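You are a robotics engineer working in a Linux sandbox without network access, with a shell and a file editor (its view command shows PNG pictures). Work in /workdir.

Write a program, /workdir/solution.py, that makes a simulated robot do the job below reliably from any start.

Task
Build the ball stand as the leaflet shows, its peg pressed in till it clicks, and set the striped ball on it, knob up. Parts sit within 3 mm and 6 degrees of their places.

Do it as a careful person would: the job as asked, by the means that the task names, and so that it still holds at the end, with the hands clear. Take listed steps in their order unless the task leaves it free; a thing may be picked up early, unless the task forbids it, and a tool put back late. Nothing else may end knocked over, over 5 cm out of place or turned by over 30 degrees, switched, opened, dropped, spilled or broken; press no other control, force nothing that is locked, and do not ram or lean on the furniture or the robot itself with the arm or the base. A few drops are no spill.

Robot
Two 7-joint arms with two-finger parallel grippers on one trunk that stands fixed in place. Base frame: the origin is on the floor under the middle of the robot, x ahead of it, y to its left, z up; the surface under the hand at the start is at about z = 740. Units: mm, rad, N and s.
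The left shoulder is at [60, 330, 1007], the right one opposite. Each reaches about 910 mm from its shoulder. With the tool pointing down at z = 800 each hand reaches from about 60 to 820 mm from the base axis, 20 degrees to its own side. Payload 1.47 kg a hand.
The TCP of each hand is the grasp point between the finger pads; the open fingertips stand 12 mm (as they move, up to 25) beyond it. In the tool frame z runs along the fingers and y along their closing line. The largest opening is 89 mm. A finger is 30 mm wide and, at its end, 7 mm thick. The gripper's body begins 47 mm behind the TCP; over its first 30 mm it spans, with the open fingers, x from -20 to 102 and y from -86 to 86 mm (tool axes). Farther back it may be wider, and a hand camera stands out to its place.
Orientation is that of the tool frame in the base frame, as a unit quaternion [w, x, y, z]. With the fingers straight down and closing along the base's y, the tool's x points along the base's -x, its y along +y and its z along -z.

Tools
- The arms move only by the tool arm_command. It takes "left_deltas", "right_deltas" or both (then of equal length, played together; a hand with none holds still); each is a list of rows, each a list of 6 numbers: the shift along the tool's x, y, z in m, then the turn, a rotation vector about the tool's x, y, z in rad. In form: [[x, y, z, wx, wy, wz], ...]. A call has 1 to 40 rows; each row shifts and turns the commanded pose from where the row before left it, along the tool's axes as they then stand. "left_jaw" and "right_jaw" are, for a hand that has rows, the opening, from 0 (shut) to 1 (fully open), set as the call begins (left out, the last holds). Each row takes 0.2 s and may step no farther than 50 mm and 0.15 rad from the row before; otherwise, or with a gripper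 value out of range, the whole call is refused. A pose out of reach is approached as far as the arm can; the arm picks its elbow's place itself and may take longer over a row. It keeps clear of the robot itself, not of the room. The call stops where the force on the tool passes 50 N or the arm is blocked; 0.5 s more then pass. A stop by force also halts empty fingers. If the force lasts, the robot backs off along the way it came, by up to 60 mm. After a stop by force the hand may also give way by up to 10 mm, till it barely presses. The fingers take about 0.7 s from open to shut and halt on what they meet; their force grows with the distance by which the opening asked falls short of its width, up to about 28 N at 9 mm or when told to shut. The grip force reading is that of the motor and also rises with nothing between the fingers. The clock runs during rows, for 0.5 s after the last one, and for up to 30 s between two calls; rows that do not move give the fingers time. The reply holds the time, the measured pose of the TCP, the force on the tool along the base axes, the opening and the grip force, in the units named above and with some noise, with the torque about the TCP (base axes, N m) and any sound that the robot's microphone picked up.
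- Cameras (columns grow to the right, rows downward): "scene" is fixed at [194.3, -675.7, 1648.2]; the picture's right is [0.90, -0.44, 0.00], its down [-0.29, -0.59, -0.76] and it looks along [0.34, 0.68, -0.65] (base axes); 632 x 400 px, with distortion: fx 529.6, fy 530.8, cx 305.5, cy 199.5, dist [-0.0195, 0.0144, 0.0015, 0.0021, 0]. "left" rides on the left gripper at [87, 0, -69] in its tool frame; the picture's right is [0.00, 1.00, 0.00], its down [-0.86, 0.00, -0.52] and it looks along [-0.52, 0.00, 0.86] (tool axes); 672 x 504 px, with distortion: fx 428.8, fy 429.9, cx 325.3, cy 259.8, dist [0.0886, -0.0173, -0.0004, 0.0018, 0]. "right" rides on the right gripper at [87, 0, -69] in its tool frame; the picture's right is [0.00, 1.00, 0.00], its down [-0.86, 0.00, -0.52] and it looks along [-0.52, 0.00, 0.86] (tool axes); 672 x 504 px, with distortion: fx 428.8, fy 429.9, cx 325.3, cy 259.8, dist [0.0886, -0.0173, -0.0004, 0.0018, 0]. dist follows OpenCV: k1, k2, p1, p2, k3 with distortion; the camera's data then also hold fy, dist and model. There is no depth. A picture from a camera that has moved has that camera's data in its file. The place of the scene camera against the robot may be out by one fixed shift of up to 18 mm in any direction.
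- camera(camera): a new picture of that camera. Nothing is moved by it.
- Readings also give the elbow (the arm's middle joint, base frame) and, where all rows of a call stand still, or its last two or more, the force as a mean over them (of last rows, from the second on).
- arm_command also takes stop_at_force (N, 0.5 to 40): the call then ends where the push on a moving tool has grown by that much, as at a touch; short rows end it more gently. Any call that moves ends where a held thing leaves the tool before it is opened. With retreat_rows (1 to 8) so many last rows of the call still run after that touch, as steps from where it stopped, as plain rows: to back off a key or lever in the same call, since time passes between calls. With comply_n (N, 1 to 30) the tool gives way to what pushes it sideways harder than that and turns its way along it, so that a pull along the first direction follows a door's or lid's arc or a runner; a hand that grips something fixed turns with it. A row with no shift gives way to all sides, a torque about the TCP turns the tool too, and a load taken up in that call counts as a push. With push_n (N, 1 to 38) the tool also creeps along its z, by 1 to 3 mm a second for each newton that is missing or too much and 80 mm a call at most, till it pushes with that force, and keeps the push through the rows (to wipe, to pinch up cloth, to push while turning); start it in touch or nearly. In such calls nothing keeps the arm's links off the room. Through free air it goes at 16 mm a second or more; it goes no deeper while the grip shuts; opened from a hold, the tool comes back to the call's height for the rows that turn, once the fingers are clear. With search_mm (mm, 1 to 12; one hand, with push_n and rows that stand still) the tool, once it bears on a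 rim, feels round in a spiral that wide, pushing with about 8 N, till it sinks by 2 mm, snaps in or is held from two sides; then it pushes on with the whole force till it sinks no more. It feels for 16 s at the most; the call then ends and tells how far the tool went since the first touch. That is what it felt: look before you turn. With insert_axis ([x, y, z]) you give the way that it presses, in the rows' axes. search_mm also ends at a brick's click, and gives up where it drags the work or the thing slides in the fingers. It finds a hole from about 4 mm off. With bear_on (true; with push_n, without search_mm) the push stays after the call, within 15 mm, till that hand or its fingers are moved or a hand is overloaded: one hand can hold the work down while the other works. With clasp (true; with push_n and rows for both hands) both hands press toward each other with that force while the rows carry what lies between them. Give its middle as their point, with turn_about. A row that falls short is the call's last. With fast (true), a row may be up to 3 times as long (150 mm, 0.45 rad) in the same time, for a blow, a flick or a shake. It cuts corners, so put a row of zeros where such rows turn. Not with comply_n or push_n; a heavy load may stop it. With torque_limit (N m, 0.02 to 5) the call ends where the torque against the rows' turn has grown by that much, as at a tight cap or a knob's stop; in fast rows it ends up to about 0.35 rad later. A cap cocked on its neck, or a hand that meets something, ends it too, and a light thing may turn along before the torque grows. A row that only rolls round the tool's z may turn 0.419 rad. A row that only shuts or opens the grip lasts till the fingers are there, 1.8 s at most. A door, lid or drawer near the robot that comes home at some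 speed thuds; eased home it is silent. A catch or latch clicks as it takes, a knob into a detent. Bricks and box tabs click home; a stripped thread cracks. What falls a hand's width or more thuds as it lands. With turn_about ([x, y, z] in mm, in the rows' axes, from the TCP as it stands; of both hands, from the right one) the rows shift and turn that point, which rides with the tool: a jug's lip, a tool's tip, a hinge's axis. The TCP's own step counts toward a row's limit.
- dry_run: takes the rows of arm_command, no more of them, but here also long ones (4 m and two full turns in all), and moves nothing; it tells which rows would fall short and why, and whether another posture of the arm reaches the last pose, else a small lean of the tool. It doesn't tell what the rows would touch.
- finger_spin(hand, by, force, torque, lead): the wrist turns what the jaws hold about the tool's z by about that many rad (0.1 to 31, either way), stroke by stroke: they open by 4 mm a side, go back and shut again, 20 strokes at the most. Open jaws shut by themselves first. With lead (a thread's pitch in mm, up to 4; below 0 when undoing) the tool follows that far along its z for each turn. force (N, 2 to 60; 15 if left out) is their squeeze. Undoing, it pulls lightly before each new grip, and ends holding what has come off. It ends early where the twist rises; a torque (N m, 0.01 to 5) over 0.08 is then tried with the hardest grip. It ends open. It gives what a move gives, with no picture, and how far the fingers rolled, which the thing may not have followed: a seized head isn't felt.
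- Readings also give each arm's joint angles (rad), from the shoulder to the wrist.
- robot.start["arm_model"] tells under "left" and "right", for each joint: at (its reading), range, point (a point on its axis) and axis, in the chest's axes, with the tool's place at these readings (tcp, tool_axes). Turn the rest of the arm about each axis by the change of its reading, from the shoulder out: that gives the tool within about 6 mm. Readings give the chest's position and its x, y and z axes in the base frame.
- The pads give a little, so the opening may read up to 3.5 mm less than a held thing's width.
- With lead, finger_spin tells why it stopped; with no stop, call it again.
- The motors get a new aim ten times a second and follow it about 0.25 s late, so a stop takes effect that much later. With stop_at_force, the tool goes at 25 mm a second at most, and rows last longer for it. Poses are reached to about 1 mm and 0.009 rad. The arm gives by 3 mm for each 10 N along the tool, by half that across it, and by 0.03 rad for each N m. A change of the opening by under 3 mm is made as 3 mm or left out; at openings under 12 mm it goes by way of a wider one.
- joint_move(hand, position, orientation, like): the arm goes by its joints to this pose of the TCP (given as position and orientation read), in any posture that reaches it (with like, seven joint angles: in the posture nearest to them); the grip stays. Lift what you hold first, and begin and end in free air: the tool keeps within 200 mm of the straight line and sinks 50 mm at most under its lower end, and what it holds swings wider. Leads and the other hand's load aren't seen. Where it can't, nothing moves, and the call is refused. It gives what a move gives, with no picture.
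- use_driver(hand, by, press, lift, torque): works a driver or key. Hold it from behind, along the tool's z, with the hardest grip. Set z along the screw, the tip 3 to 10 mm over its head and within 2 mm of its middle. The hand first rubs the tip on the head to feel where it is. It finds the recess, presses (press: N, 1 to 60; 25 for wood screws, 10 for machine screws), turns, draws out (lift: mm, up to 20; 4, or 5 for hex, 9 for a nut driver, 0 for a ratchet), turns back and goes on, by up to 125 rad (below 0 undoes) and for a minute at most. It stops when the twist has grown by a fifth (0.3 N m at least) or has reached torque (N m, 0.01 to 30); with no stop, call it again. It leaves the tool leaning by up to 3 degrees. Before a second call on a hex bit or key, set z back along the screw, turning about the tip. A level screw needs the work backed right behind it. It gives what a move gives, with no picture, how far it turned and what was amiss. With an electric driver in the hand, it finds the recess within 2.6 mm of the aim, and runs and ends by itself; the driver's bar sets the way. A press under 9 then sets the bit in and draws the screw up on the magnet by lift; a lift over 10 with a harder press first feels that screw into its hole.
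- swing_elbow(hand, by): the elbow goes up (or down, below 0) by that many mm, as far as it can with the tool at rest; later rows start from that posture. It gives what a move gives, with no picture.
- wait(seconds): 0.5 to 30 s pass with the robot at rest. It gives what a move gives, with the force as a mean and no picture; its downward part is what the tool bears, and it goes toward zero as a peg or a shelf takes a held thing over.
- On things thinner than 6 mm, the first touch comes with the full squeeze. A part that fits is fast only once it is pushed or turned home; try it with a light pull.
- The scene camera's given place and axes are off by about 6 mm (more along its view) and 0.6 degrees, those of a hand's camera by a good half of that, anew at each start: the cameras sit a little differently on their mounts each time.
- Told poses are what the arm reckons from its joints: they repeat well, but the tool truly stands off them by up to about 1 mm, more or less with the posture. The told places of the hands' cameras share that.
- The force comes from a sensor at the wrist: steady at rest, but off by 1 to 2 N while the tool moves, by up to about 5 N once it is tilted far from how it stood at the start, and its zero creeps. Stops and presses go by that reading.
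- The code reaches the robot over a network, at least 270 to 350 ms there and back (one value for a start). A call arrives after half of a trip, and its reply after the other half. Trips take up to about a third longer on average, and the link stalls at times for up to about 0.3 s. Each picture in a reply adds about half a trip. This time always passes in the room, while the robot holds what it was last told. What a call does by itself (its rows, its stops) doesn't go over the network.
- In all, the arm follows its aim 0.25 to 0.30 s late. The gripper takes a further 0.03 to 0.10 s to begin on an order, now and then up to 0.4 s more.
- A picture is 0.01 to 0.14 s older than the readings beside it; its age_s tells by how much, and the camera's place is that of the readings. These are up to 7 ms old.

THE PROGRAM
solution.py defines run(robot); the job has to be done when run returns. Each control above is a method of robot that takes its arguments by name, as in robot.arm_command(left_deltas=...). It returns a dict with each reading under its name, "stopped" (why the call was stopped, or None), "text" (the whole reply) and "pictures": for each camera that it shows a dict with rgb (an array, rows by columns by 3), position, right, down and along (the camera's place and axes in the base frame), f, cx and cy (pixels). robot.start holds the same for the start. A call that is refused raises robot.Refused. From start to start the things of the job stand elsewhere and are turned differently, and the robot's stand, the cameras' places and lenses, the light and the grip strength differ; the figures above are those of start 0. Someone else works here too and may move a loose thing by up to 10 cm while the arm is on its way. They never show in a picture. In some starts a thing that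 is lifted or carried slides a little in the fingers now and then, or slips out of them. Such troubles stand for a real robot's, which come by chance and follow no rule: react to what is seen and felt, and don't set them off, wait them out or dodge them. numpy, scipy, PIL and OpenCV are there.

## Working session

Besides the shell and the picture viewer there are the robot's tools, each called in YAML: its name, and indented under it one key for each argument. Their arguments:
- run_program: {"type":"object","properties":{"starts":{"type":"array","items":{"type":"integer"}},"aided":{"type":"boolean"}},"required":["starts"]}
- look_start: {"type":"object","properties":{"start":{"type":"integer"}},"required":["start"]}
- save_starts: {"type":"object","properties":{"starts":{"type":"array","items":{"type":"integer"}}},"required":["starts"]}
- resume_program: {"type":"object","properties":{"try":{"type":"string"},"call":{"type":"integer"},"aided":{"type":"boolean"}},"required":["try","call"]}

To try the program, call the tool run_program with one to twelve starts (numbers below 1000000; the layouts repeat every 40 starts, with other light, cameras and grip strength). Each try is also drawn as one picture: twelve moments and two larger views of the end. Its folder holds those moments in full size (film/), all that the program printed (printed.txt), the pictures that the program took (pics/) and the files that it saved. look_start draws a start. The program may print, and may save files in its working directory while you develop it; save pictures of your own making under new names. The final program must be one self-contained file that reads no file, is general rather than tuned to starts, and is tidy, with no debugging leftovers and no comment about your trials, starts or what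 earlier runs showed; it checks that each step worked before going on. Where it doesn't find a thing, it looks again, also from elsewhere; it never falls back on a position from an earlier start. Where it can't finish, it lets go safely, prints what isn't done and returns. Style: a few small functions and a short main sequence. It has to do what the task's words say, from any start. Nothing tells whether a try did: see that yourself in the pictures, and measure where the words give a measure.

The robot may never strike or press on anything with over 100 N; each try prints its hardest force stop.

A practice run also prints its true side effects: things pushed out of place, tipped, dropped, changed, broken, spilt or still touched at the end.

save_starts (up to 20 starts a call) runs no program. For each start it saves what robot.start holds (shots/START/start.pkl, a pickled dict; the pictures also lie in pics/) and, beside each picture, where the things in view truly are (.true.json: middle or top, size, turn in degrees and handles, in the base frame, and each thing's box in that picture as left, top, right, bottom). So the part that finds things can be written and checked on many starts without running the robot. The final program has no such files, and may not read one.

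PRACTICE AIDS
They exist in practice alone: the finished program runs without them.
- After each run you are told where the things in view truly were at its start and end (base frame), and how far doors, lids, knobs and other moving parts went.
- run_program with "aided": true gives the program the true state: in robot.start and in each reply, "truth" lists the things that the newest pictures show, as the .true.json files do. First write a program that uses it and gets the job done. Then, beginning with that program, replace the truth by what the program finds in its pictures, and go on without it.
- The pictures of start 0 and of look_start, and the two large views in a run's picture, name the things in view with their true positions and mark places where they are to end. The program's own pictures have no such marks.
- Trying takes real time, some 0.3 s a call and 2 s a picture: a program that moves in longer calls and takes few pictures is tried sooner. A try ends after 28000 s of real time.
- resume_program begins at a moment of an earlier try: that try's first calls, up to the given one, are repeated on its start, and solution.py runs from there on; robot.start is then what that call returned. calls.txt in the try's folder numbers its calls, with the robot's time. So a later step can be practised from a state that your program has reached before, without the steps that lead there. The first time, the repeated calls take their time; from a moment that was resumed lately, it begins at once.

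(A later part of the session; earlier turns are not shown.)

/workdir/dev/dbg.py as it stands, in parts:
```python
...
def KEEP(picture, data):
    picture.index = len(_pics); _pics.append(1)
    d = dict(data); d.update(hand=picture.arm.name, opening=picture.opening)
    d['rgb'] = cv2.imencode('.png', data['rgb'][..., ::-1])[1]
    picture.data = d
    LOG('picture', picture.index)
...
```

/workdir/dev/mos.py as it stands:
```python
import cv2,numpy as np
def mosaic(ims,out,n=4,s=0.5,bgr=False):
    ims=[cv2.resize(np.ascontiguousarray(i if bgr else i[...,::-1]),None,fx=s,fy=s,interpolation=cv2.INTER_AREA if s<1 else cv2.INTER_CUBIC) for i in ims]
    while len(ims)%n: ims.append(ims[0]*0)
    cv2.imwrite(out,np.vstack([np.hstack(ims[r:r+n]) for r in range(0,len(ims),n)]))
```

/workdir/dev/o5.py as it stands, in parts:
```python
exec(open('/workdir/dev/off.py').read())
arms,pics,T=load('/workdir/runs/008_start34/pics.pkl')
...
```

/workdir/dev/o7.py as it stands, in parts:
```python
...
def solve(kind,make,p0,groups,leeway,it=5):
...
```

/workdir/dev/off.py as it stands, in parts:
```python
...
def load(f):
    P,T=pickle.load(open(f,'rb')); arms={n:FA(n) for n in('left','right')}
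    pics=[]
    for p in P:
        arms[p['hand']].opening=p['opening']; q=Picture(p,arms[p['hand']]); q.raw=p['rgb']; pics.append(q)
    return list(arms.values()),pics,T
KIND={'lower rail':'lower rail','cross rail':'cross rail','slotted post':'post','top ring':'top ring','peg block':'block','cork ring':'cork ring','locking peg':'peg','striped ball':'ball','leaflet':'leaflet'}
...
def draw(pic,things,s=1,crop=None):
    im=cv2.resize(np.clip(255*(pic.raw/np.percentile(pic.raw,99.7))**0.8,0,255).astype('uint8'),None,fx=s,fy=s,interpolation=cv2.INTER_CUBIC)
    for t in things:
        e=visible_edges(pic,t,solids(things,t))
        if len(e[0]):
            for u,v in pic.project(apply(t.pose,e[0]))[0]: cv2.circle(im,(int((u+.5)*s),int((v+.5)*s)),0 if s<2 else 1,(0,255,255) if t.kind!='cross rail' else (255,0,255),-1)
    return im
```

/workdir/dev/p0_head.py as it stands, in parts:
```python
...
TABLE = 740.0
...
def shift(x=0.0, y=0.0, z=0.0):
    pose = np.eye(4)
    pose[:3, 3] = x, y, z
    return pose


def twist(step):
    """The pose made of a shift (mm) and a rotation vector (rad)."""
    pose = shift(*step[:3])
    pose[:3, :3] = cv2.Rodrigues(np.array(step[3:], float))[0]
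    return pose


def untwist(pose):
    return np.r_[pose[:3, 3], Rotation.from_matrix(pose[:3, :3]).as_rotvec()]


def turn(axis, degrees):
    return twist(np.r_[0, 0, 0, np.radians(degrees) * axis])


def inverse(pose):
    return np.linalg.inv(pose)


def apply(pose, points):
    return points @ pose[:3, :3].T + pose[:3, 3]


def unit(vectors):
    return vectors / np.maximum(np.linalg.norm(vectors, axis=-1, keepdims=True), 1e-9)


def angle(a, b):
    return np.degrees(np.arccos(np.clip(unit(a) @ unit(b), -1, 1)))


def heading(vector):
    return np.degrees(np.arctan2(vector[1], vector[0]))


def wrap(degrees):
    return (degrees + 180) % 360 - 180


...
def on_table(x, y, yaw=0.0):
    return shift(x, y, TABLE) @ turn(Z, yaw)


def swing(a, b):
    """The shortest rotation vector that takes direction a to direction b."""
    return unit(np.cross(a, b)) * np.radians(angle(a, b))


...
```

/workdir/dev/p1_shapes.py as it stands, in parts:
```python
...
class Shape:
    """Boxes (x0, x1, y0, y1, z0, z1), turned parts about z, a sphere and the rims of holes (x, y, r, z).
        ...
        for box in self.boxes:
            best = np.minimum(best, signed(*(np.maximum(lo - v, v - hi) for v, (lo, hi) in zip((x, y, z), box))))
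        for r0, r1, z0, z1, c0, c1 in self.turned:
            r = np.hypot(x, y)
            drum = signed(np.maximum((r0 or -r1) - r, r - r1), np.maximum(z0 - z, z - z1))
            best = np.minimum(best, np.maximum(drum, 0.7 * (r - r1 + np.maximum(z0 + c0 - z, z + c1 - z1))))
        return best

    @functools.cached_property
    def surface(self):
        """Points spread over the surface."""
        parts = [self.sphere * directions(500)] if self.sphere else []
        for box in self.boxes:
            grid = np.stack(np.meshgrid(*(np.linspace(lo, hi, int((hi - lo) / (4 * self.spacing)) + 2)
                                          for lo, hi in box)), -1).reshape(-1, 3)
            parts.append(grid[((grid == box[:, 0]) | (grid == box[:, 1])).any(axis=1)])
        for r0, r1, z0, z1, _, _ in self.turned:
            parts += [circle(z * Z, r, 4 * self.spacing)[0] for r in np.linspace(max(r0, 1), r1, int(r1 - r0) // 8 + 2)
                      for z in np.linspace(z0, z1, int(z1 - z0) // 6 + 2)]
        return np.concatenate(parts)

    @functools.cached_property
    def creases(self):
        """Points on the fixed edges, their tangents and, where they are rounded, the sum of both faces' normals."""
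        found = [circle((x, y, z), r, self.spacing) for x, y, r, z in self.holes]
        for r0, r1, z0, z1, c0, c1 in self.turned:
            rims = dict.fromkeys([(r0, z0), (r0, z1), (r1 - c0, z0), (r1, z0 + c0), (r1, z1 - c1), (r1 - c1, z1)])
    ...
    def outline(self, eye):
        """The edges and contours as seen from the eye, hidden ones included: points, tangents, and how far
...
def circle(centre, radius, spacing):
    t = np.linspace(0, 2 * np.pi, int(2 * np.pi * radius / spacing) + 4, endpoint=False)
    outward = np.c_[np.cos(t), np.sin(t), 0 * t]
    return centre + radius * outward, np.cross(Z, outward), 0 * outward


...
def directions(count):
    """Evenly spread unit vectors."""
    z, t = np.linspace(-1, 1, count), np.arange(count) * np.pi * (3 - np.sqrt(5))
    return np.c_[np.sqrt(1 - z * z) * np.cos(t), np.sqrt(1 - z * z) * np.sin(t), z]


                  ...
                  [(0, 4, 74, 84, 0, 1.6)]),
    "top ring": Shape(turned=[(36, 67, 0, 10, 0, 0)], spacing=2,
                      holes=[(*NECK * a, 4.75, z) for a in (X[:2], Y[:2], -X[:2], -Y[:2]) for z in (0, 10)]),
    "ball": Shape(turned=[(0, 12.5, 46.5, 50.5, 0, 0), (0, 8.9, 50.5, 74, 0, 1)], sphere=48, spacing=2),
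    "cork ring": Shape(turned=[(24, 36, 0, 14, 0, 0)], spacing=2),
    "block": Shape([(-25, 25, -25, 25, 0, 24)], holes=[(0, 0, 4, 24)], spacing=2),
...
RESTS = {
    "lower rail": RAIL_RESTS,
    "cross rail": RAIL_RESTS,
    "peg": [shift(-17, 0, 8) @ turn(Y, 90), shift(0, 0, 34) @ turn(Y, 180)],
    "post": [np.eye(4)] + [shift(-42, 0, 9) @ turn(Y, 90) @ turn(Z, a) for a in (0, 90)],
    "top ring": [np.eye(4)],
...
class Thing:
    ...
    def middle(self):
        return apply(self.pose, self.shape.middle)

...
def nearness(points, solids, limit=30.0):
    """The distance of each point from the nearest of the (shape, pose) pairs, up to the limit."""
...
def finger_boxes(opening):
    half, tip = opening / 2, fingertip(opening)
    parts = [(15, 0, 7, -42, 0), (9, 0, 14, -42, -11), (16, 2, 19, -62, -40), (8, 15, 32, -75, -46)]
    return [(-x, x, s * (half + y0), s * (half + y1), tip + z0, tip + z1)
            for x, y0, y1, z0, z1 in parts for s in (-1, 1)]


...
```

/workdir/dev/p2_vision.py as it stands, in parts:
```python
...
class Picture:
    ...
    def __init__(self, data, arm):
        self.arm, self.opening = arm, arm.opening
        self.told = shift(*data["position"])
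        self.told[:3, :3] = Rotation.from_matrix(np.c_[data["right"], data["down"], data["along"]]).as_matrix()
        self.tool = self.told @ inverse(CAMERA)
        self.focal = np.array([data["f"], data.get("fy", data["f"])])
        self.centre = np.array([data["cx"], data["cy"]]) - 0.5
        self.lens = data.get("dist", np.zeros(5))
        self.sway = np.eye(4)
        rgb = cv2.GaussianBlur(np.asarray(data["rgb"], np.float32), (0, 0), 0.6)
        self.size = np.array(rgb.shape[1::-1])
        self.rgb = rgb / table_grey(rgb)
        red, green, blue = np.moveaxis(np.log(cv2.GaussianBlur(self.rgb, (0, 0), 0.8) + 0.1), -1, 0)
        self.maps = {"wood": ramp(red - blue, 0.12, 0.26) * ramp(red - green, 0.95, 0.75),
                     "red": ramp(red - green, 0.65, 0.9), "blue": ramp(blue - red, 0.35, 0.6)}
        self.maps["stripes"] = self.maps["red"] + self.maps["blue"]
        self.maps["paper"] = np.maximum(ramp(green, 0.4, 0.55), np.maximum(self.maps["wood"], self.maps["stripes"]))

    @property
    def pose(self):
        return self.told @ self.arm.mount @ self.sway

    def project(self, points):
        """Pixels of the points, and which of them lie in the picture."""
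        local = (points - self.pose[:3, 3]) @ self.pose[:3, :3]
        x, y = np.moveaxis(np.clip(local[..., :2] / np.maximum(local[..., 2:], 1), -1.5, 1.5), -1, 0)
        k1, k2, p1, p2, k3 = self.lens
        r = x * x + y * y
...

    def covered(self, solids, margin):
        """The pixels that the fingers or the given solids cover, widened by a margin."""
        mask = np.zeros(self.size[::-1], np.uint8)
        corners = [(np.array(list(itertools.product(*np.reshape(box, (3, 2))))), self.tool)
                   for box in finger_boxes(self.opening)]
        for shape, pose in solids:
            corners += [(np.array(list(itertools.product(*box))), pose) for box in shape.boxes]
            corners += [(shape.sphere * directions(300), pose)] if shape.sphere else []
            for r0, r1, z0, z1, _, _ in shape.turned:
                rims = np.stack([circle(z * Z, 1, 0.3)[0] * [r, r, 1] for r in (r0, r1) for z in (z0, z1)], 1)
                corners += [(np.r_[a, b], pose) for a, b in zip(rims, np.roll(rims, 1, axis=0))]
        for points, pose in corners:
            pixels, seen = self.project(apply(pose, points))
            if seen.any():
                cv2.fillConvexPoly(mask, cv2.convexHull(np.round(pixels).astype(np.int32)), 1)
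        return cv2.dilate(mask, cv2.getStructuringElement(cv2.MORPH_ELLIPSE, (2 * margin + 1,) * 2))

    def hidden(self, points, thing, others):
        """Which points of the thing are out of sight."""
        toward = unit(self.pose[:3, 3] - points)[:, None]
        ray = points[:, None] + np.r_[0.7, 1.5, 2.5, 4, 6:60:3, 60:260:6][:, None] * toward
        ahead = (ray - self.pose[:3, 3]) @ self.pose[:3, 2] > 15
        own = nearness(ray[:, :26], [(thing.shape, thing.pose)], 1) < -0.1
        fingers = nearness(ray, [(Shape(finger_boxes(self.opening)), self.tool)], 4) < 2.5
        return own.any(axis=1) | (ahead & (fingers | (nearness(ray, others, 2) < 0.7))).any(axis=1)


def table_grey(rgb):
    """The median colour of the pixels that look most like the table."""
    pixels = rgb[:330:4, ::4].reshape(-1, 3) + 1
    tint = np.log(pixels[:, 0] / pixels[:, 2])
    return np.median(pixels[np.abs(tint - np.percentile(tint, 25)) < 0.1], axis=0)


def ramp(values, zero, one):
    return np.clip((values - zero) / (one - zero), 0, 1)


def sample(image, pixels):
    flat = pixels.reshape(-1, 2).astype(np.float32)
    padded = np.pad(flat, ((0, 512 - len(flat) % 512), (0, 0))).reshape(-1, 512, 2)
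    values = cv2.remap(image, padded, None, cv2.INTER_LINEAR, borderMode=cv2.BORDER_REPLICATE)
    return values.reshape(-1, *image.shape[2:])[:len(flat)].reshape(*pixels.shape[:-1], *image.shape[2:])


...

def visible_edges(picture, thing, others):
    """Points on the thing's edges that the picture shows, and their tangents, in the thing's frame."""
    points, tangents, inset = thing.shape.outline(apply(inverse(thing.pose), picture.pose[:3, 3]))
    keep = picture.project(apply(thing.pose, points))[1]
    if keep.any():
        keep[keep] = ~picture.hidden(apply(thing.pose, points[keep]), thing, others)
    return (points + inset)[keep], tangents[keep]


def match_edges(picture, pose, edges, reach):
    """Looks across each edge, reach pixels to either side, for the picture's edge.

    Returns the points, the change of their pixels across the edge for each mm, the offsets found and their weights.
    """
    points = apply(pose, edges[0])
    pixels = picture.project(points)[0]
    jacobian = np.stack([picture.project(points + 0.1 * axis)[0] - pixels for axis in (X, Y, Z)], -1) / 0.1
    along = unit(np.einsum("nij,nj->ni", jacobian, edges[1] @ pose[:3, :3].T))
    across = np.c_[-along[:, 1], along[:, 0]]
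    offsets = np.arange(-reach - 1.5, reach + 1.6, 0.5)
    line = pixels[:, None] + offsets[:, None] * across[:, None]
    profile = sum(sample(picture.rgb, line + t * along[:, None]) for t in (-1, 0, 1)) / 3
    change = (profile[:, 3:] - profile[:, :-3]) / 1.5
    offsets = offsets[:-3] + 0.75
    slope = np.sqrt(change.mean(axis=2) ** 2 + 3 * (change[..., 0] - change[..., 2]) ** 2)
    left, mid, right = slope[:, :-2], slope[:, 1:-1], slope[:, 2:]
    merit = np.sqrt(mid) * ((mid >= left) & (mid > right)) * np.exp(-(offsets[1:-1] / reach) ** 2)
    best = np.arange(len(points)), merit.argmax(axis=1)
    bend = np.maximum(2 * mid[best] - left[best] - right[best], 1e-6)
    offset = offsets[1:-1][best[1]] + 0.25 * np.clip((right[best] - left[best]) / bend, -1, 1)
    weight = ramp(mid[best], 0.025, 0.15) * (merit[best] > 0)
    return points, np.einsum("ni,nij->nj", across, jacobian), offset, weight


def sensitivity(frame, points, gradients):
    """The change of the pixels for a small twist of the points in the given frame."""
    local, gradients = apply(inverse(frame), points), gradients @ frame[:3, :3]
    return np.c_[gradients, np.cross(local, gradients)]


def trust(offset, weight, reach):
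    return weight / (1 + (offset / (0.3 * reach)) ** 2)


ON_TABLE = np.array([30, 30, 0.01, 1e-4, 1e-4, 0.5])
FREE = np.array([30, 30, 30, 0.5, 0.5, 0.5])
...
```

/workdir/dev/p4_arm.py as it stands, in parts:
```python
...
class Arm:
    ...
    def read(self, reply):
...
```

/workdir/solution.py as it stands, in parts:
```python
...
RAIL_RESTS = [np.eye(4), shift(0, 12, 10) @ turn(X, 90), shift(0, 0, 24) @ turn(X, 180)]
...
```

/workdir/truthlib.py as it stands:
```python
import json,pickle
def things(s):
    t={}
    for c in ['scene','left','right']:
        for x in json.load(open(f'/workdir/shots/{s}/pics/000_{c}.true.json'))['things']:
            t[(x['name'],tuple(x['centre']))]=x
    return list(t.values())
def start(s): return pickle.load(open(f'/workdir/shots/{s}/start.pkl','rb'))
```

```bash
cd /workdir; python - <<'E'
s=open('dev/p2_vision.py').read()
a=s.index('    def hidden(self'); b=s.index('def table_grey')
s=s[:a]+'''    def hidden(self, points, thing, scene):
        """Which points of the thing are out of sight."""
        eye = self.pose[:3, 3]
        toward, length = unit(eye - points)[:, None], np.linalg.norm(eye - points, axis=1)[:, None]
        steps, near = np.r_[0.7, 1.5, 2.5, 4, 6:60:3, 60:200:6], np.arange(70, 150, 4.0)
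        ray = points[:, None] + steps[:, None] * toward
        own = nearness(ray[:, :26], solids([thing]), 1) < -0.1
        others = (nearness(ray, solids(scene, thing), 2) < 0.6) & (steps < length - 15) & (steps > 1)
        fingers = (nearness(eye - near[:, None] * toward, [(self.fingers, self.tool)], 4) < 2.5) & (near < length)
        return own.any(axis=1) | others.any(axis=1) | fingers.any(axis=1)


'''+s[b:]
s=s.replace("self.arm, self.opening = arm, arm.opening\n","self.arm, self.fingers = arm, Shape(finger_boxes(arm.opening))\n")
a=s.index('    def covered(self'); b=s.index('    def hidden(self')
s=s[:a]+'''    def covered(self, things, margin):
        """The pixels that the fingers or the things cover, widened by a margin."""
        mask = np.zeros(self.size[::-1], np.uint8)
        for shape, pose in [(self.fingers, self.tool), *solids(things)]:
            for piece in shape.pieces:
                pixels, seen = self.project(apply(pose, piece))
                if seen.any():
                    cv2.fillConvexPoly(mask, cv2.convexHull(np.round(pixels).astype(np.int32)), 1)
        return cv2.dilate(mask, cv2.getStructuringElement(cv2.MORPH_ELLIPSE, (2 * margin + 1,) * 2))

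'''+s[b:]
a=s.index('def visible_edges'); b=s.index('def match_edges')
s=s[:a]+'''def visible_edges(picture, thing, scene):
    """Points on the thing's edges that the picture shows, and their tangents, in the thing's frame."""
    points, tangents, inset = thing.shape.outline(apply(inverse(thing.pose), picture.pose[:3, 3]))
    keep = picture.project(apply(thing.pose, points))[1]
    if keep.any():
        keep[keep] = ~picture.hidden(apply(thing.pose, points[keep]), thing, scene)
    return (points + inset)[keep], tangents[keep]


def sightings(group, pictures, scene):
    """Each picture and thing that it shows, with the visible edges."""
    scene = [*group, *(thing for thing in scene if thing not in group)]
    found = [(picture, thing, visible_edges(picture, thing, scene)) for picture in pictures for thing in group]
    return [entry for entry in found if len(entry[2][0]) > 5]


'''+s[b:]
a=s.index('ON_TABLE = ')
s=s[:a]+'''# How far a thing may be off, along (mm) and about (rad) three axes.
ON_TABLE = np.array([10, 10, 0.01, 1e-4, 1e-4, 0.3])
FREE = np.array([10, 10, 10, 0.3, 0.3, 0.3])


def fit(group, pictures, scene, leeway=ON_TABLE, reaches=(8, 4, 2), frame=None):
    """Moves the things, as one body, onto their edges. The leeway is meant in the frame's axes."""
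    frame = shift(*group[0].middle) if frame is None else frame
    local, total = [inverse(frame) @ thing.pose for thing in group], np.zeros(6)
    for reach in reaches:
        seen = sightings(group, pictures, scene)
        for _ in range(3):
            normal, pull = np.diag(1 / leeway ** 2.0), -total / leeway ** 2.0
            for picture, thing, edges in seen:
                points, gradients, offset, weight = match_edges(picture, thing.pose, edges, reach)
                rows = sensitivity(frame, points, gradients)
                weighted = rows.T * trust(offset, weight, reach)
                normal, pull = normal + weighted @ rows, pull + weighted @ offset
            total = total + np.linalg.solve(normal, pull)
            for thing, pose in zip(group, local):
                thing.pose = frame @ twist(total) @ pose
    return agreement(seen)


def agreement(seen, tolerance=1.5):
    """The share of the edges in sight that the pictures confirm."""
    hits = count = 0
    for picture, thing, edges in seen:
        offset, weight = match_edges(picture, thing.pose, edges, 2 * tolerance)[2:]
        hits, count = hits + np.sum(np.sqrt(weight) * np.exp(-(offset / tolerance) ** 4)), count + len(offset)
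    return hits / (count + 10)


def solids(things, *but):
    return [(thing.shape, thing.pose) for thing in things if thing not in but]


def calibrate(arms, things, pictures, scene):
    """Finds how the cameras truly sit on the hands, from things on the table seen from many sides."""
    blocks = [*arms, *things, *pictures]
    leeway = np.concatenate([[3, 3, 3, 0.008, 0.008, 0.008]] * len(arms) + [ON_TABLE] * len(things)
                            + [[0.2, 0.2, 0.2, 3e-4, 3e-4, 3e-4]] * len(pictures))
    total = np.zeros(len(leeway))
    total[:6 * len(arms)] = np.concatenate([untwist(arm.mount) for arm in arms])
    starts = {thing: (shift(*thing.middle), thing.pose) for thing in things}
    for reach in (12, 8, 4, 2):
        seen = sightings(things, pictures, scene)
        for _ in range(3):
            normal, pull = np.diag(1 / leeway ** 2), -total / leeway ** 2
            for picture, thing, edges in seen:
                points, gradients, offset, weight = match_edges(picture, thing.pose, edges, reach)
                by_camera = -sensitivity(picture.pose, points, gradients)
                rows = np.c_[by_camera, sensitivity(starts[thing][0], points, gradients), by_camera]
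                index = np.concatenate([6 * blocks.index(b) + np.arange(6) for b in (picture.arm, thing, picture)])
                weighted = rows.T * trust(offset, weight * (points[:, 2] > TABLE + 2), reach)
                normal[np.ix_(index, index)] += weighted @ rows
                pull[index] += weighted @ offset
            total += np.linalg.solve(normal, pull)
            steps = dict(zip(blocks, map(twist, total.reshape(-1, 6))))
            for arm in arms:
                arm.mount = steps[arm]
            for thing, (frame, pose) in starts.items():
                thing.pose = frame @ steps[thing] @ inverse(frame) @ pose
            for picture in pictures:
                picture.sway = steps[picture]
'''
open('dev/p2_vision.py','w').write(s)
s=open('dev/p1_shapes.py').read()
s=s.replace('''    @functools.cached_property
    def creases''','''    @functools.cached_property
    def pieces(self):
        """The corners of convex pieces that make up the shape."""
        found = [np.array(list(itertools.product(*box))) for box in self.boxes]
        for r0, r1, z0, z1, _, _ in self.turned:
            rims = np.stack([circle(z * Z, 1, 0.4)[0] * [r, r, 1] for r in (r0, r1) for z in (z0, z1)], axis=1)
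            found += list(np.concatenate([rims, np.roll(rims, 1, axis=0)], axis=1)) if r0 else [rims.reshape(-1, 3)]
        return found + ([self.sphere * directions(300)] if self.sphere else [])

    @functools.cached_property
    def creases''')
open('dev/p1_shapes.py','w').write(s)
s=open('dev/off.py').read()
s=s.replace("visible_edges(pic,t,solids(things,t))","visible_edges(pic,t,things)")
open('dev/off.py','w').write(s)
s=open('dev/dbg.py').read()
s=s.replace("opening=picture.opening","opening=picture.arm.opening")
open('dev/dbg.py','w').write(s)
E
cat > dev/p3_detect.py <<'E'


# ---------------------------------------------------------------- finding things

CELL = 2.0
PLAN = np.stack(np.meshgrid(np.arange(270, 980, CELL), np.arange(-560, 560, CELL), indexing="ij"), -1)

# What stands on the table, in the order in which it is sought, each thing hiding its pixels from the later ones.
INVENTORY = ["leaflet", "ball", "top ring", "lower rail", "cross rail", "block", "cork ring",
             "post", "post", "post", "post", "peg"]
COLOURS = {"leaflet": "paper", "ball": "stripes"}
# Turns (degrees) that a thing's outline from above does not tell apart, so that its edges have to.
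DOUBTS = {"top ring": range(0, 90, 10), "post": range(0, 180, 30), "peg": (0, 180, 30, -30), "block": (0, 45)}


def layer(pictures, masks, colour, height):
    """For a level plane above the table, the share of the pictures that show the colour at each of its points."""
    points = np.dstack([PLAN, np.full(PLAN.shape[:2], TABLE + height)]).astype(np.float32)
    total = count = 0
    for picture, mask in zip(pictures, masks):
        pixels, seen = picture.project(points)
        seen = seen & (sample(mask, pixels) == 0)
        total, count = total + seen * sample(picture.maps[colour], pixels), count + seen
    return (total / (count + 0.7)).astype(np.float32)


def likely_places(kind, rest, pictures, masks, count=3):
    """The places and turns at which a section through the resting thing best matches the pictures."""
    thing = Thing(kind, rest)
    top = apply(rest, thing.shape.surface)[:, 2].max()
    height = {"leaflet": 10, "ball": 52, "peg": thing.middle[2]}.get(kind, min(top - 2, 70))
    evidence = layer(pictures, masks, COLOURS.get(kind, "wood"), height)
    span = np.arange(-1.0 * int(thing.shape.radius / CELL + 6), int(thing.shape.radius / CELL + 6) + 1) * CELL
    patch = np.stack(np.meshgrid(span, span, [height], indexing="ij"), -1)[:, :, 0]
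    yaws = {"leaflet": range(-45, 46, 3), "ball": [0], "top ring": [0], "cork ring": [0]}.get(kind, range(0, 360, 6))
    scores = []
    for yaw in yaws:
        gap = nearness(apply(turn(Z, -yaw), patch), [thing.solid], 12)
        inside, around = gap < 0, (gap > 3) & (gap < 11)
        kernel = inside / inside.sum() - around / around.sum()
        scores.append(cv2.filter2D(evidence, -1, kernel.astype(np.float32), borderType=cv2.BORDER_CONSTANT))
    best, which, places = np.max(scores, axis=0), np.argmax(scores, axis=0), []
    least = max(0.6 * best.max(), 0.1)
    while len(places) < count and best.max() > least:
        peak = np.unravel_index(best.argmax(), best.shape)
        places.append(on_table(*PLAN[peak], yaws[which[peak]]))
        best[np.linalg.norm(PLAN - PLAN[peak], axis=-1) < 25] = 0
    return places


def best_views(thing, pictures, scene, count):
    """The pictures that show the most of the thing, from the nearest."""
    def worth(sighting):
        return -len(sighting[2][0]) / np.linalg.norm(sighting[0].pose[:3, 3] - thing.middle)
    return [picture for picture, _, _ in sorted(sightings([thing], pictures, scene), key=worth)[:count]]


def leeway_of(thing):
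    return FREE if thing.kind == "ball" else ON_TABLE


def try_out(kind, pose, views, scene):
    """Fits a thing in each view alone, which needs no calibration. Returns its score and the best fit."""
    trials = [Thing(kind, pose) for _ in views]
    reaches = (20, 8, 3) if kind == "leaflet" else (9, 3)
    scores = [fit([trial], [view], scene, ON_TABLE, reaches) for trial, view in zip(trials, views)]
    return sum(scores) / max(len(scores), 2), trials[np.argmax(scores)]


def find(kind, rests, pictures, scene):
    """The thing of this kind that best fits what the scene does not yet explain, or None."""
    masks = [picture.covered(scene, 5) for picture in pictures]
    results = []
    for rest in rests:
        for place in likely_places(kind, rest, pictures, masks):
            views = best_views(Thing(kind, place @ rest), pictures, scene, 4)
            if views:
                results += [try_out(kind, place @ turn(Z, doubt) @ rest, views, scene) for doubt in DOUBTS.get(kind, [0])]
    results = [(score, thing) for score, thing in results
               if nearness(apply(thing.pose, thing.shape.surface), solids(scene), 1).min() > -6]
    LOG('find', kind, [(round(float(s), 2), t.middle.round().tolist()) for s, t in sorted(results, key=lambda r: -r[0])[:4]])
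    score, thing = max(results, key=lambda result: result[0], default=(0, None))
    return thing if score > 0.35 else None


def orient_ball(ball, pictures, scene):
    """Finds the ball's axis from its three red and three blue stripes, and the knob at one end of it."""
    centre, normals = ball.pose[:3, 3], directions(1500)
    points, total, count = centre + ball.shape.sphere * normals, np.zeros(1500), np.full(1500, 0.3)
    for picture in pictures:
        pixels, seen = picture.project(points)
        seen &= np.sum(normals * unit(picture.pose[:3, 3] - points), axis=1) > 0.3
        if seen.any():
            seen[seen] = ~picture.hidden(points[seen], Thing("ball", ball.pose), [t for t in scene if t is not ball])
            total += seen * (sample(picture.maps["red"], pixels) - sample(picture.maps["blue"], pixels))
            count += seen

    def stripiness(pose):
        local = normals @ pose[:3, :3]
        return abs(np.sum(total / count * np.exp(3j * np.arctan2(local[:, 1], local[:, 0]))))
    pose = max((twist(np.r_[centre, swing(Z, axis)]) for axis in directions(3000)[1500:]), key=stripiness)
    others = [thing for thing in scene if thing is not ball]
    trials = [Thing("ball", p) for p in (pose, pose @ turn(X, 180)) if apply(p, 74 * Z)[2] > TABLE]
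    scores = [fit([trial], pictures, others, FREE, (6, 3, 2)) for trial in trials]
    LOG('ball axis', scores, [t.pose[:3, 2] for t in trials])
    ball.pose = trials[np.argmax(scores)].pose


def missing(things):
    kinds = list(INVENTORY)
    for thing in things:
        kinds.remove(thing.kind)
    return kinds
E
cat > dev/o9.py <<'E'
import sys
exec(open('/workdir/dev/off.py').read())
V='-v' in sys.argv
def LOG(*a):
    if V: print('   %.1f'%(time.time()-t0),*a)
def report(things,T,pics):
    out=[]
    for t in things:
        c=[x for x in T if KIND.get(x['name'])==t.kind]
        mid=t.middle
        if not c: out.append(f'{t.kind}: no truth {mid.round()}'); continue
        x=min(c,key=lambda x:np.linalg.norm(mid-x['centre']))
        d=np.linalg.norm((mid-x['centre'])[:3]); sc=agreement(sightings([t],pics,things))
        if t.kind=='leaflet':
            f=(on_table(*x['centre'][:2],x['yaw']+90)@shift(-96))[:3,3]; d=np.linalg.norm(f-t.pose[:3,3]); e=wrap(heading(t.pose[:3,1])-180-x['yaw'])
        elif t.kind=='ball': e=angle(t.pose[:3,2],Z)-x['tilt']
        elif t.kind=='peg': e=wrap(heading(t.pose[:3,2])-x['yaw'])
        elif t.kind=='cork ring': e=0
        else:
            m={'top ring':90,'block':90}.get(t.kind,180); e=(heading(t.pose[:3,0])-x['yaw']+m/2)%m-m/2
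        bad=d>(3 if t.kind!='leaflet' else 8) or abs(e)>3
        out.append(('!!' if bad else '')+'%s %.1f/%.0f/%.2f'%(t.kind[:5],d,e,sc))
    return ' '.join(out)
for f in [a for a in sys.argv[1:] if a!='-v']:
    t0=time.time(); arms,pics,T=load(f'/workdir/runs/{f}/pics.pkl'); T=truthlib.things(int(f.split('start')[1])%40)+list(T)
    things=[]
    for kind in INVENTORY:
        t=find(kind,RESTS[kind][:1],pics,things)
        if t: things.append(t)
    t1=time.time()
    calibrate(arms,[t for t in things if t.kind not in('ball','leaflet')],pics,things); t2=time.time()
    for t in things:
        if t.kind=='ball': fit([t],pics,things,FREE*[1,1,1,1e-4,1e-4,1e-4],(12,6,3)); orient_ball(t,pics,things)
        if t.kind=='leaflet': fit([t],pics,things)
    print(f,'%.0f %.0f %.0f s'%(t1-t0,t2-t1,time.time()-t2),'MISSING' if missing(things) else '',missing(things),report(things,T,pics),flush=True)
E
python dev/o9.py 008_start34 008_start3 -v
```

```text
   4.4 find leaflet [(0.81, [866.0, 252.0, 872.0]), (0.64, [865.0, 241.0, 872.0]), (0.55, [864.0, 324.0, 872.0])]
   5.4 find ball [(0.27, [576.0, -114.0, 801.0]), (0.22, [560.0, -136.0, 801.0])]
   7.7 find top ring [(0.92, [480.0, 30.0, 745.0]), (0.92, [480.0, 30.0, 745.0]), (0.83, [480.0, 30.0, 745.0]), (0.83, [480.0, 30.0, 745.0])]
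   12.5 find lower rail [(0.77, [633.0, -175.0, 752.0]), (0.72, [739.0, -42.0, 752.0]), (0.19, [460.0, 551.0, 752.0])]
   17.1 find cross rail [(0.88, [739.0, -39.0, 752.0]), (0.24, [450.0, 554.0, 752.0]), (0.11, [601.0, 551.0, 752.0])]
   21.7 find block [(0.86, [576.0, -207.0, 752.0]), (0.21, [574.0, -206.0, 752.0])]
   22.4 find cork ring [(0.87, [624.0, -368.0, 747.0])]
   30.1 find post [(0.85, [708.0, 229.0, 782.0]), (0.84, [708.0, 230.0, 782.0]), (0.83, [697.0, 120.0, 782.0]), (0.83, [697.0, 120.0, 782.0])]
   38.1 find post [(0.83, [697.0, 120.0, 782.0]), (0.83, [697.0, 120.0, 782.0]), (0.82, [630.0, 126.0, 782.0]), (0.8, [630.0, 126.0, 782.0])]
   45.0 find post [(0.82, [630.0, 126.0, 782.0]), (0.75, [643.0, 50.0, 782.0]), (0.72, [630.0, 126.0, 782.0]), (0.69, [646.0, 49.0, 782.0])]
   51.6 find post [(0.75, [643.0, 50.0, 782.0]), (0.69, [646.0, 49.0, 782.0]), (0.6, [646.0, 49.0, 782.0]), (0.52, [646.0, 49.0, 782.0])]
   56.6 find peg [(0.78, [481.0, -229.0, 748.0]), (0.65, [481.0, -229.0, 748.0]), (0.54, [478.0, -228.0, 748.0]), (0.32, [479.0, -229.0, 748.0])]
008_start34 57 8 0 s MISSING ['ball'] leaflet: no truth [865. 252. 872.] top r 1.3/0/0.89 lower 0.7/-0/0.77 cross 0.9/-0/0.89 block 0.8/0/0.89 cork  0.6/0/0.91 post 0.8/0/0.88 post 0.5/0/0.85 post 0.8/0/0.85 post 0.5/-0/0.84 peg 0.6/-0/0.76
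   4.0 find leaflet [(0.71, [788.0, 304.0, 872.0]), (0.56, [788.0, 308.0, 872.0]), (0.42, [786.0, 283.0, 872.0])]
   4.9 find ball [(0.8, [411.0, -240.0, 801.0]), (0.23, [411.0, -210.0, 801.0])]
   7.8 find top ring [(0.92, [705.0, -203.0, 745.0]), (0.87, [705.0, -203.0, 745.0]), (0.83, [704.0, -204.0, 745.0]), (0.83, [704.0, -204.0, 745.0])]
   12.9 find lower rail [(0.86, [440.0, 28.0, 752.0]), (0.79, [563.0, 334.0, 752.0]), (0.35, [593.0, 324.0, 752.0])]
   17.7 find cross rail [(0.89, [563.0, 334.0, 752.0]), (0.38, [593.0, 324.0, 752.0]), (0.32, [533.0, 343.0, 752.0])]
   21.8 find block [(0.91, [526.0, -153.0, 752.0]), (0.19, [526.0, -157.0, 752.0])]
   22.8 find cork ring [(0.92, [577.0, -315.0, 747.0])]
   29.7 find post [(0.89, [519.0, 147.0, 782.0]), (0.88, [519.0, 147.0, 782.0]), (0.84, [518.0, 206.0, 782.0]), (0.77, [518.0, 207.0, 782.0])]
   37.7 find post [(0.85, [558.0, 175.0, 782.0]), (0.85, [558.0, 175.0, 782.0]), (0.84, [518.0, 206.0, 782.0]), (0.77, [518.0, 207.0, 782.0])]
   44.7 find post [(0.84, [518.0, 206.0, 782.0]), (0.77, [518.0, 207.0, 782.0]), (0.77, [461.0, 142.0, 782.0]), (0.74, [521.0, 205.0, 782.0])]
   49.9 find post [(0.77, [461.0, 142.0, 782.0]), (0.72, [464.0, 145.0, 782.0]), (0.57, [458.0, 144.0, 782.0]), (0.54, [464.0, 145.0, 782.0])]
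   54.0 find peg [(0.76, [684.0, -48.0, 748.0]), (0.68, [684.0, -48.0, 748.0]), (0.49, [689.0, -46.0, 748.0]), (0.33, [686.0, -45.0, 748.0])]
   62.7 ball axis [np.float64(0.8432936970573738)] [array([-0.,  0.,  1.])]
008_start3 54 7 1 s  [] leafl 2.5/-0/0.46 ball 1.4/0/0.84 top r 0.5/-0/0.93 lower 1.1/0/0.88 cross 1.1/0/0.90 block 0.7/0/0.95 cork  0.8/0/0.94 post 1.2/0/0.90 post 0.6/-1/0.85 post 0.6/0/0.83 post 1.5/1/0.87 peg 1.7/0/0.77
```

```bash
cd /workdir; python - <<'E'
s=open('dev/p2_vision.py').read()
a=s.index('        self.maps = {'); b=s.index('    @property\n    def pose')
s=s[:a]+'''        self.maps = {"wood": ramp(red - blue, 0.12, 0.26) * ramp(red - green, 0.95, 0.75),
                     "red": ramp(red - green, 0.65, 0.9), "blue": ramp(blue - red, 0.35, 0.6)}
        stripes = cv2.medianBlur(self.maps["red"] + self.maps["blue"], 5)
        self.maps["paper"] = np.maximum.reduce([ramp(green, 0.4, 0.55), self.maps["wood"], stripes])
        self.maps["striped"] = np.minimum(self.maps["paper"], cv2.dilate(stripes, np.ones((41, 41))))

'''+s[b:]
open('dev/p2_vision.py','w').write(s)
s=open('dev/p3_detect.py').read()
s=s.replace('CELL = 2.0','CELL = 2.5').replace('"ball": "stripes"','"ball": "striped"')
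s=s.replace('''    yaws = {"leaflet": range(-45, 46, 3), "ball": [0], "top ring": [0], "cork ring": [0]}.get(kind, range(0, 360, 6))
''','''    step = int(400 / np.abs(apply(rest, thing.shape.surface)[:, :2]).max())
    yaws = {"leaflet": range(-45, 46, 3), "ball": [0], "top ring": [0], "cork ring": [0]}.get(kind, range(0, 360, step))
''')
s=s.replace('''    reaches = (20, 8, 3) if kind == "leaflet" else (9, 3)''','''    reaches = (20, 8, 3) if kind in COLOURS else (9, 3)''')
open('dev/p3_detect.py','w').write(s)
s=open('dev/o9.py').read()
s=s.replace('''    print(f,''','''    def alt(t,kind,T):
        o=[x for x in things if x is not t]; a=fit([Thing(t.kind,t.pose)],pics,o,reaches=(3,)); b=fit([Thing(kind,t.pose@T)],pics,o,reaches=(3,)); return round(float(a-b),3)
    print('margins',[alt(t,'post',turn(Z,90)) for t in things if t.kind=='post'],[alt(t,t.kind,RAIL_RESTS[2]) for t in things if 'rail' in t.kind])
    print(f,''')
open('dev/o9.py','w').write(s)
E
(python dev/o9.py 008_start34 008_start35 008_start2 > /tmp/a.txt 2>&1 &  python dev/o9.py 008_start9 008_start23 007_start13 > /tmp/b.txt 2>&1; wait); cat /tmp/a.txt /tmp/b.txt
```

```text
margins [0.109, 0.128, 0.1, 0.118] [0.075, 0.121]
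008_start34 38 9 5 s  [] leaflet: no truth [865. 252. 872.] ball 1.3/0/0.83 top r 1.2/0/0.91 lower 0.7/-0/0.88 cross 0.9/-0/0.89 block 0.8/0/0.93 cork  0.6/0/0.91 post 0.8/0/0.88 post 0.5/0/0.85 post 0.8/0/0.85 post 0.4/-0/0.84 peg 0.6/-0/0.76
margins [0.111, 0.124, 0.094, 0.104] [0.072, 0.11]
008_start35 34 7 5 s  [] leafl 1.7/-0/0.42 ball 1.1/-0/0.78 top r 1.2/0/0.89 lower 1.1/-0/0.88 cross 1.1/-0/0.90 block 1.1/0/0.94 cork  0.9/0/0.91 post 0.8/-1/0.83 post 0.9/1/0.85 post 1.5/-1/0.85 post 1.4/0/0.86 peg 0.4/-1/0.77
margins [0.167, 0.111, 0.108, 0.097] [-0.131, -0.067]
008_start2 29 6 2 s MISSING ['ball'] leaflet: no truth [833. 244. 872.] top r 1.1/-0/0.63 !!lower 117.0/87/0.79 !!cross 116.5/-87/0.80 block 0.6/-0/0.95 cork  0.8/0/0.92 post 0.8/-1/0.83 post 0.2/-1/0.81 post 0.6/-1/0.85 post 0.9/-1/0.80 peg 0.8/0/0.75
margins [0.089, 0.079, 0.108, 0.106] [0.057, 0.123]
008_start9 36 9 2 s MISSING ['ball'] leaflet: no truth [857. 297. 872.] top r 0.7/-0/0.89 lower 1.0/0/0.91 cross 0.8/0/0.90 block 0.9/0/0.93 cork  0.8/0/0.80 post 0.7/-0/0.90 post 0.8/0/0.90 post 0.9/0/0.88 post 0.8/-0/0.91 peg 1.1/0/0.84
margins [0.117, 0.118, 0.127, 0.127] [0.072, 0.091]
008_start23 37 6 3 s MISSING ['top ring'] leaflet: no truth [878. 148. 872.] ball 0.9/0/0.78 lower 0.6/0/0.89 cross 0.4/-0/0.89 block 0.3/0/0.93 cork  0.2/0/0.90 post 0.4/1/0.82 post 0.9/-0/0.82 post 0.6/-0/0.80 post 0.7/-0/0.80 peg 0.8/0/0.73
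margins [0.125, 0.134, 0.101, 0.089] [0.064, 0.128]
007_start13 30 6 3 s  [] leaflet: no truth [865. 210. 872.] !!ball 22.2/-6/0.28 top r 1.5/0/0.88 lower 1.2/0/0.89 cross 0.8/1/0.90 block 0.7/-0/0.92 cork  0.4/0/0.95 post 0.8/-0/0.83 post 1.5/0/0.86 post 0.9/0/0.82 post 0.9/-0/0.84 peg 0.6/1/0.77
```

```bash
cd /workdir; cat > dev/o10.py <<'E'
exec(open('/workdir/dev/off.py').read())
LOG=print; ims=[]
for f in ['008_start2','008_start9','007_start13']:
    arms,pics,T=load(f'/workdir/runs/{f}/pics.pkl'); b=[t for t in T+truthlib.things(int(f.split('start')[1])) if t['name']=='striped ball'][0]; print(b)
    things=[find('leaflet',RESTS['leaflet'],pics,[])]
    masks=[p.covered(things,5) for p in pics]
    print([p[:2,3] for p in likely_places('ball',RESTS['ball'][0],pics,masks)])
    find('ball',RESTS['ball'],pics,things)
    ball=Thing('ball',shift(*b['centre'][:2],788))
    for p in best_views(ball,pics,things,3):
        u,v=p.project(ball.pose[:3,3])[0].astype(int)+150
        for im in (p.raw,np.dstack([p.maps['striped'],p.maps['paper'],p.maps['red']+p.maps['blue']]).clip(0,1)*255):
            ims.append(np.pad(im.astype('uint8'),((150,150),(150,150),(0,0)))[v-125:v+125,u-125:u+125])
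mosaic(ims,'/workdir/v/m.png',6,1)
E
python dev/o10.py
```

```text
{'name': 'striped ball', 'centre': [809.0, -183.0, 799.0], 'size': [96.0, 96.0, 122.0], 'yaw': -52.0, 'tilt': 32, 'foot_top_z': [715.0, 883.0]}
find leaflet [(0.5, [834.0, 243.0, 872.0]), (0.33, [870.0, 209.0, 872.0]), (0.22, [849.0, 245.0, 872.0])]
[array([ 792.5, -207.5]), array([ 825. , -187.5]), array([737.5,  32.5])]
find ball [(0.28, [815.0, -195.0, 801.0]), (0.25, [789.0, -212.0, 801.0]), (0.25, [739.0, 35.0, 801.0])]
{'name': 'striped ball', 'centre': [645.0, -191.0, 783.0], 'size': [96.0, 96.0, 122.0], 'yaw': -33.0, 'tilt': 111, 'foot_top_z': [709.0, 857.0]}
find leaflet [(0.6, [855.0, 295.0, 872.0]), (0.58, [857.0, 300.0, 872.0]), (0.4, [850.0, 347.0, 872.0])]
[array([ 647.5, -180. ]), array([ 632.5, -200. ])]
find ball [(0.25, [652.0, -171.0, 801.0]), (0.22, [636.0, -201.0, 801.0])]
{'name': 'striped ball', 'centre': [828.0, -418.0, 781.0], 'size': [96.0, 96.0, 122.0], 'yaw': 161.0, 'tilt': 124, 'foot_top_z': [692.0, 869.0]}
find leaflet [(0.79, [865.0, 210.0, 872.0]), (0.58, [865.0, 180.0, 872.0]), (0.55, [865.0, 189.0, 872.0])]
[array([ 827.5, -407.5]), array([ 852.5, -410. ]), array([ 807.5, -392.5])]
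find ball [(0.48, [847.0, -418.0, 801.0]), (0.36, [839.0, -415.0, 801.0]), (0.15, [808.0, -387.0, 801.0])]
```

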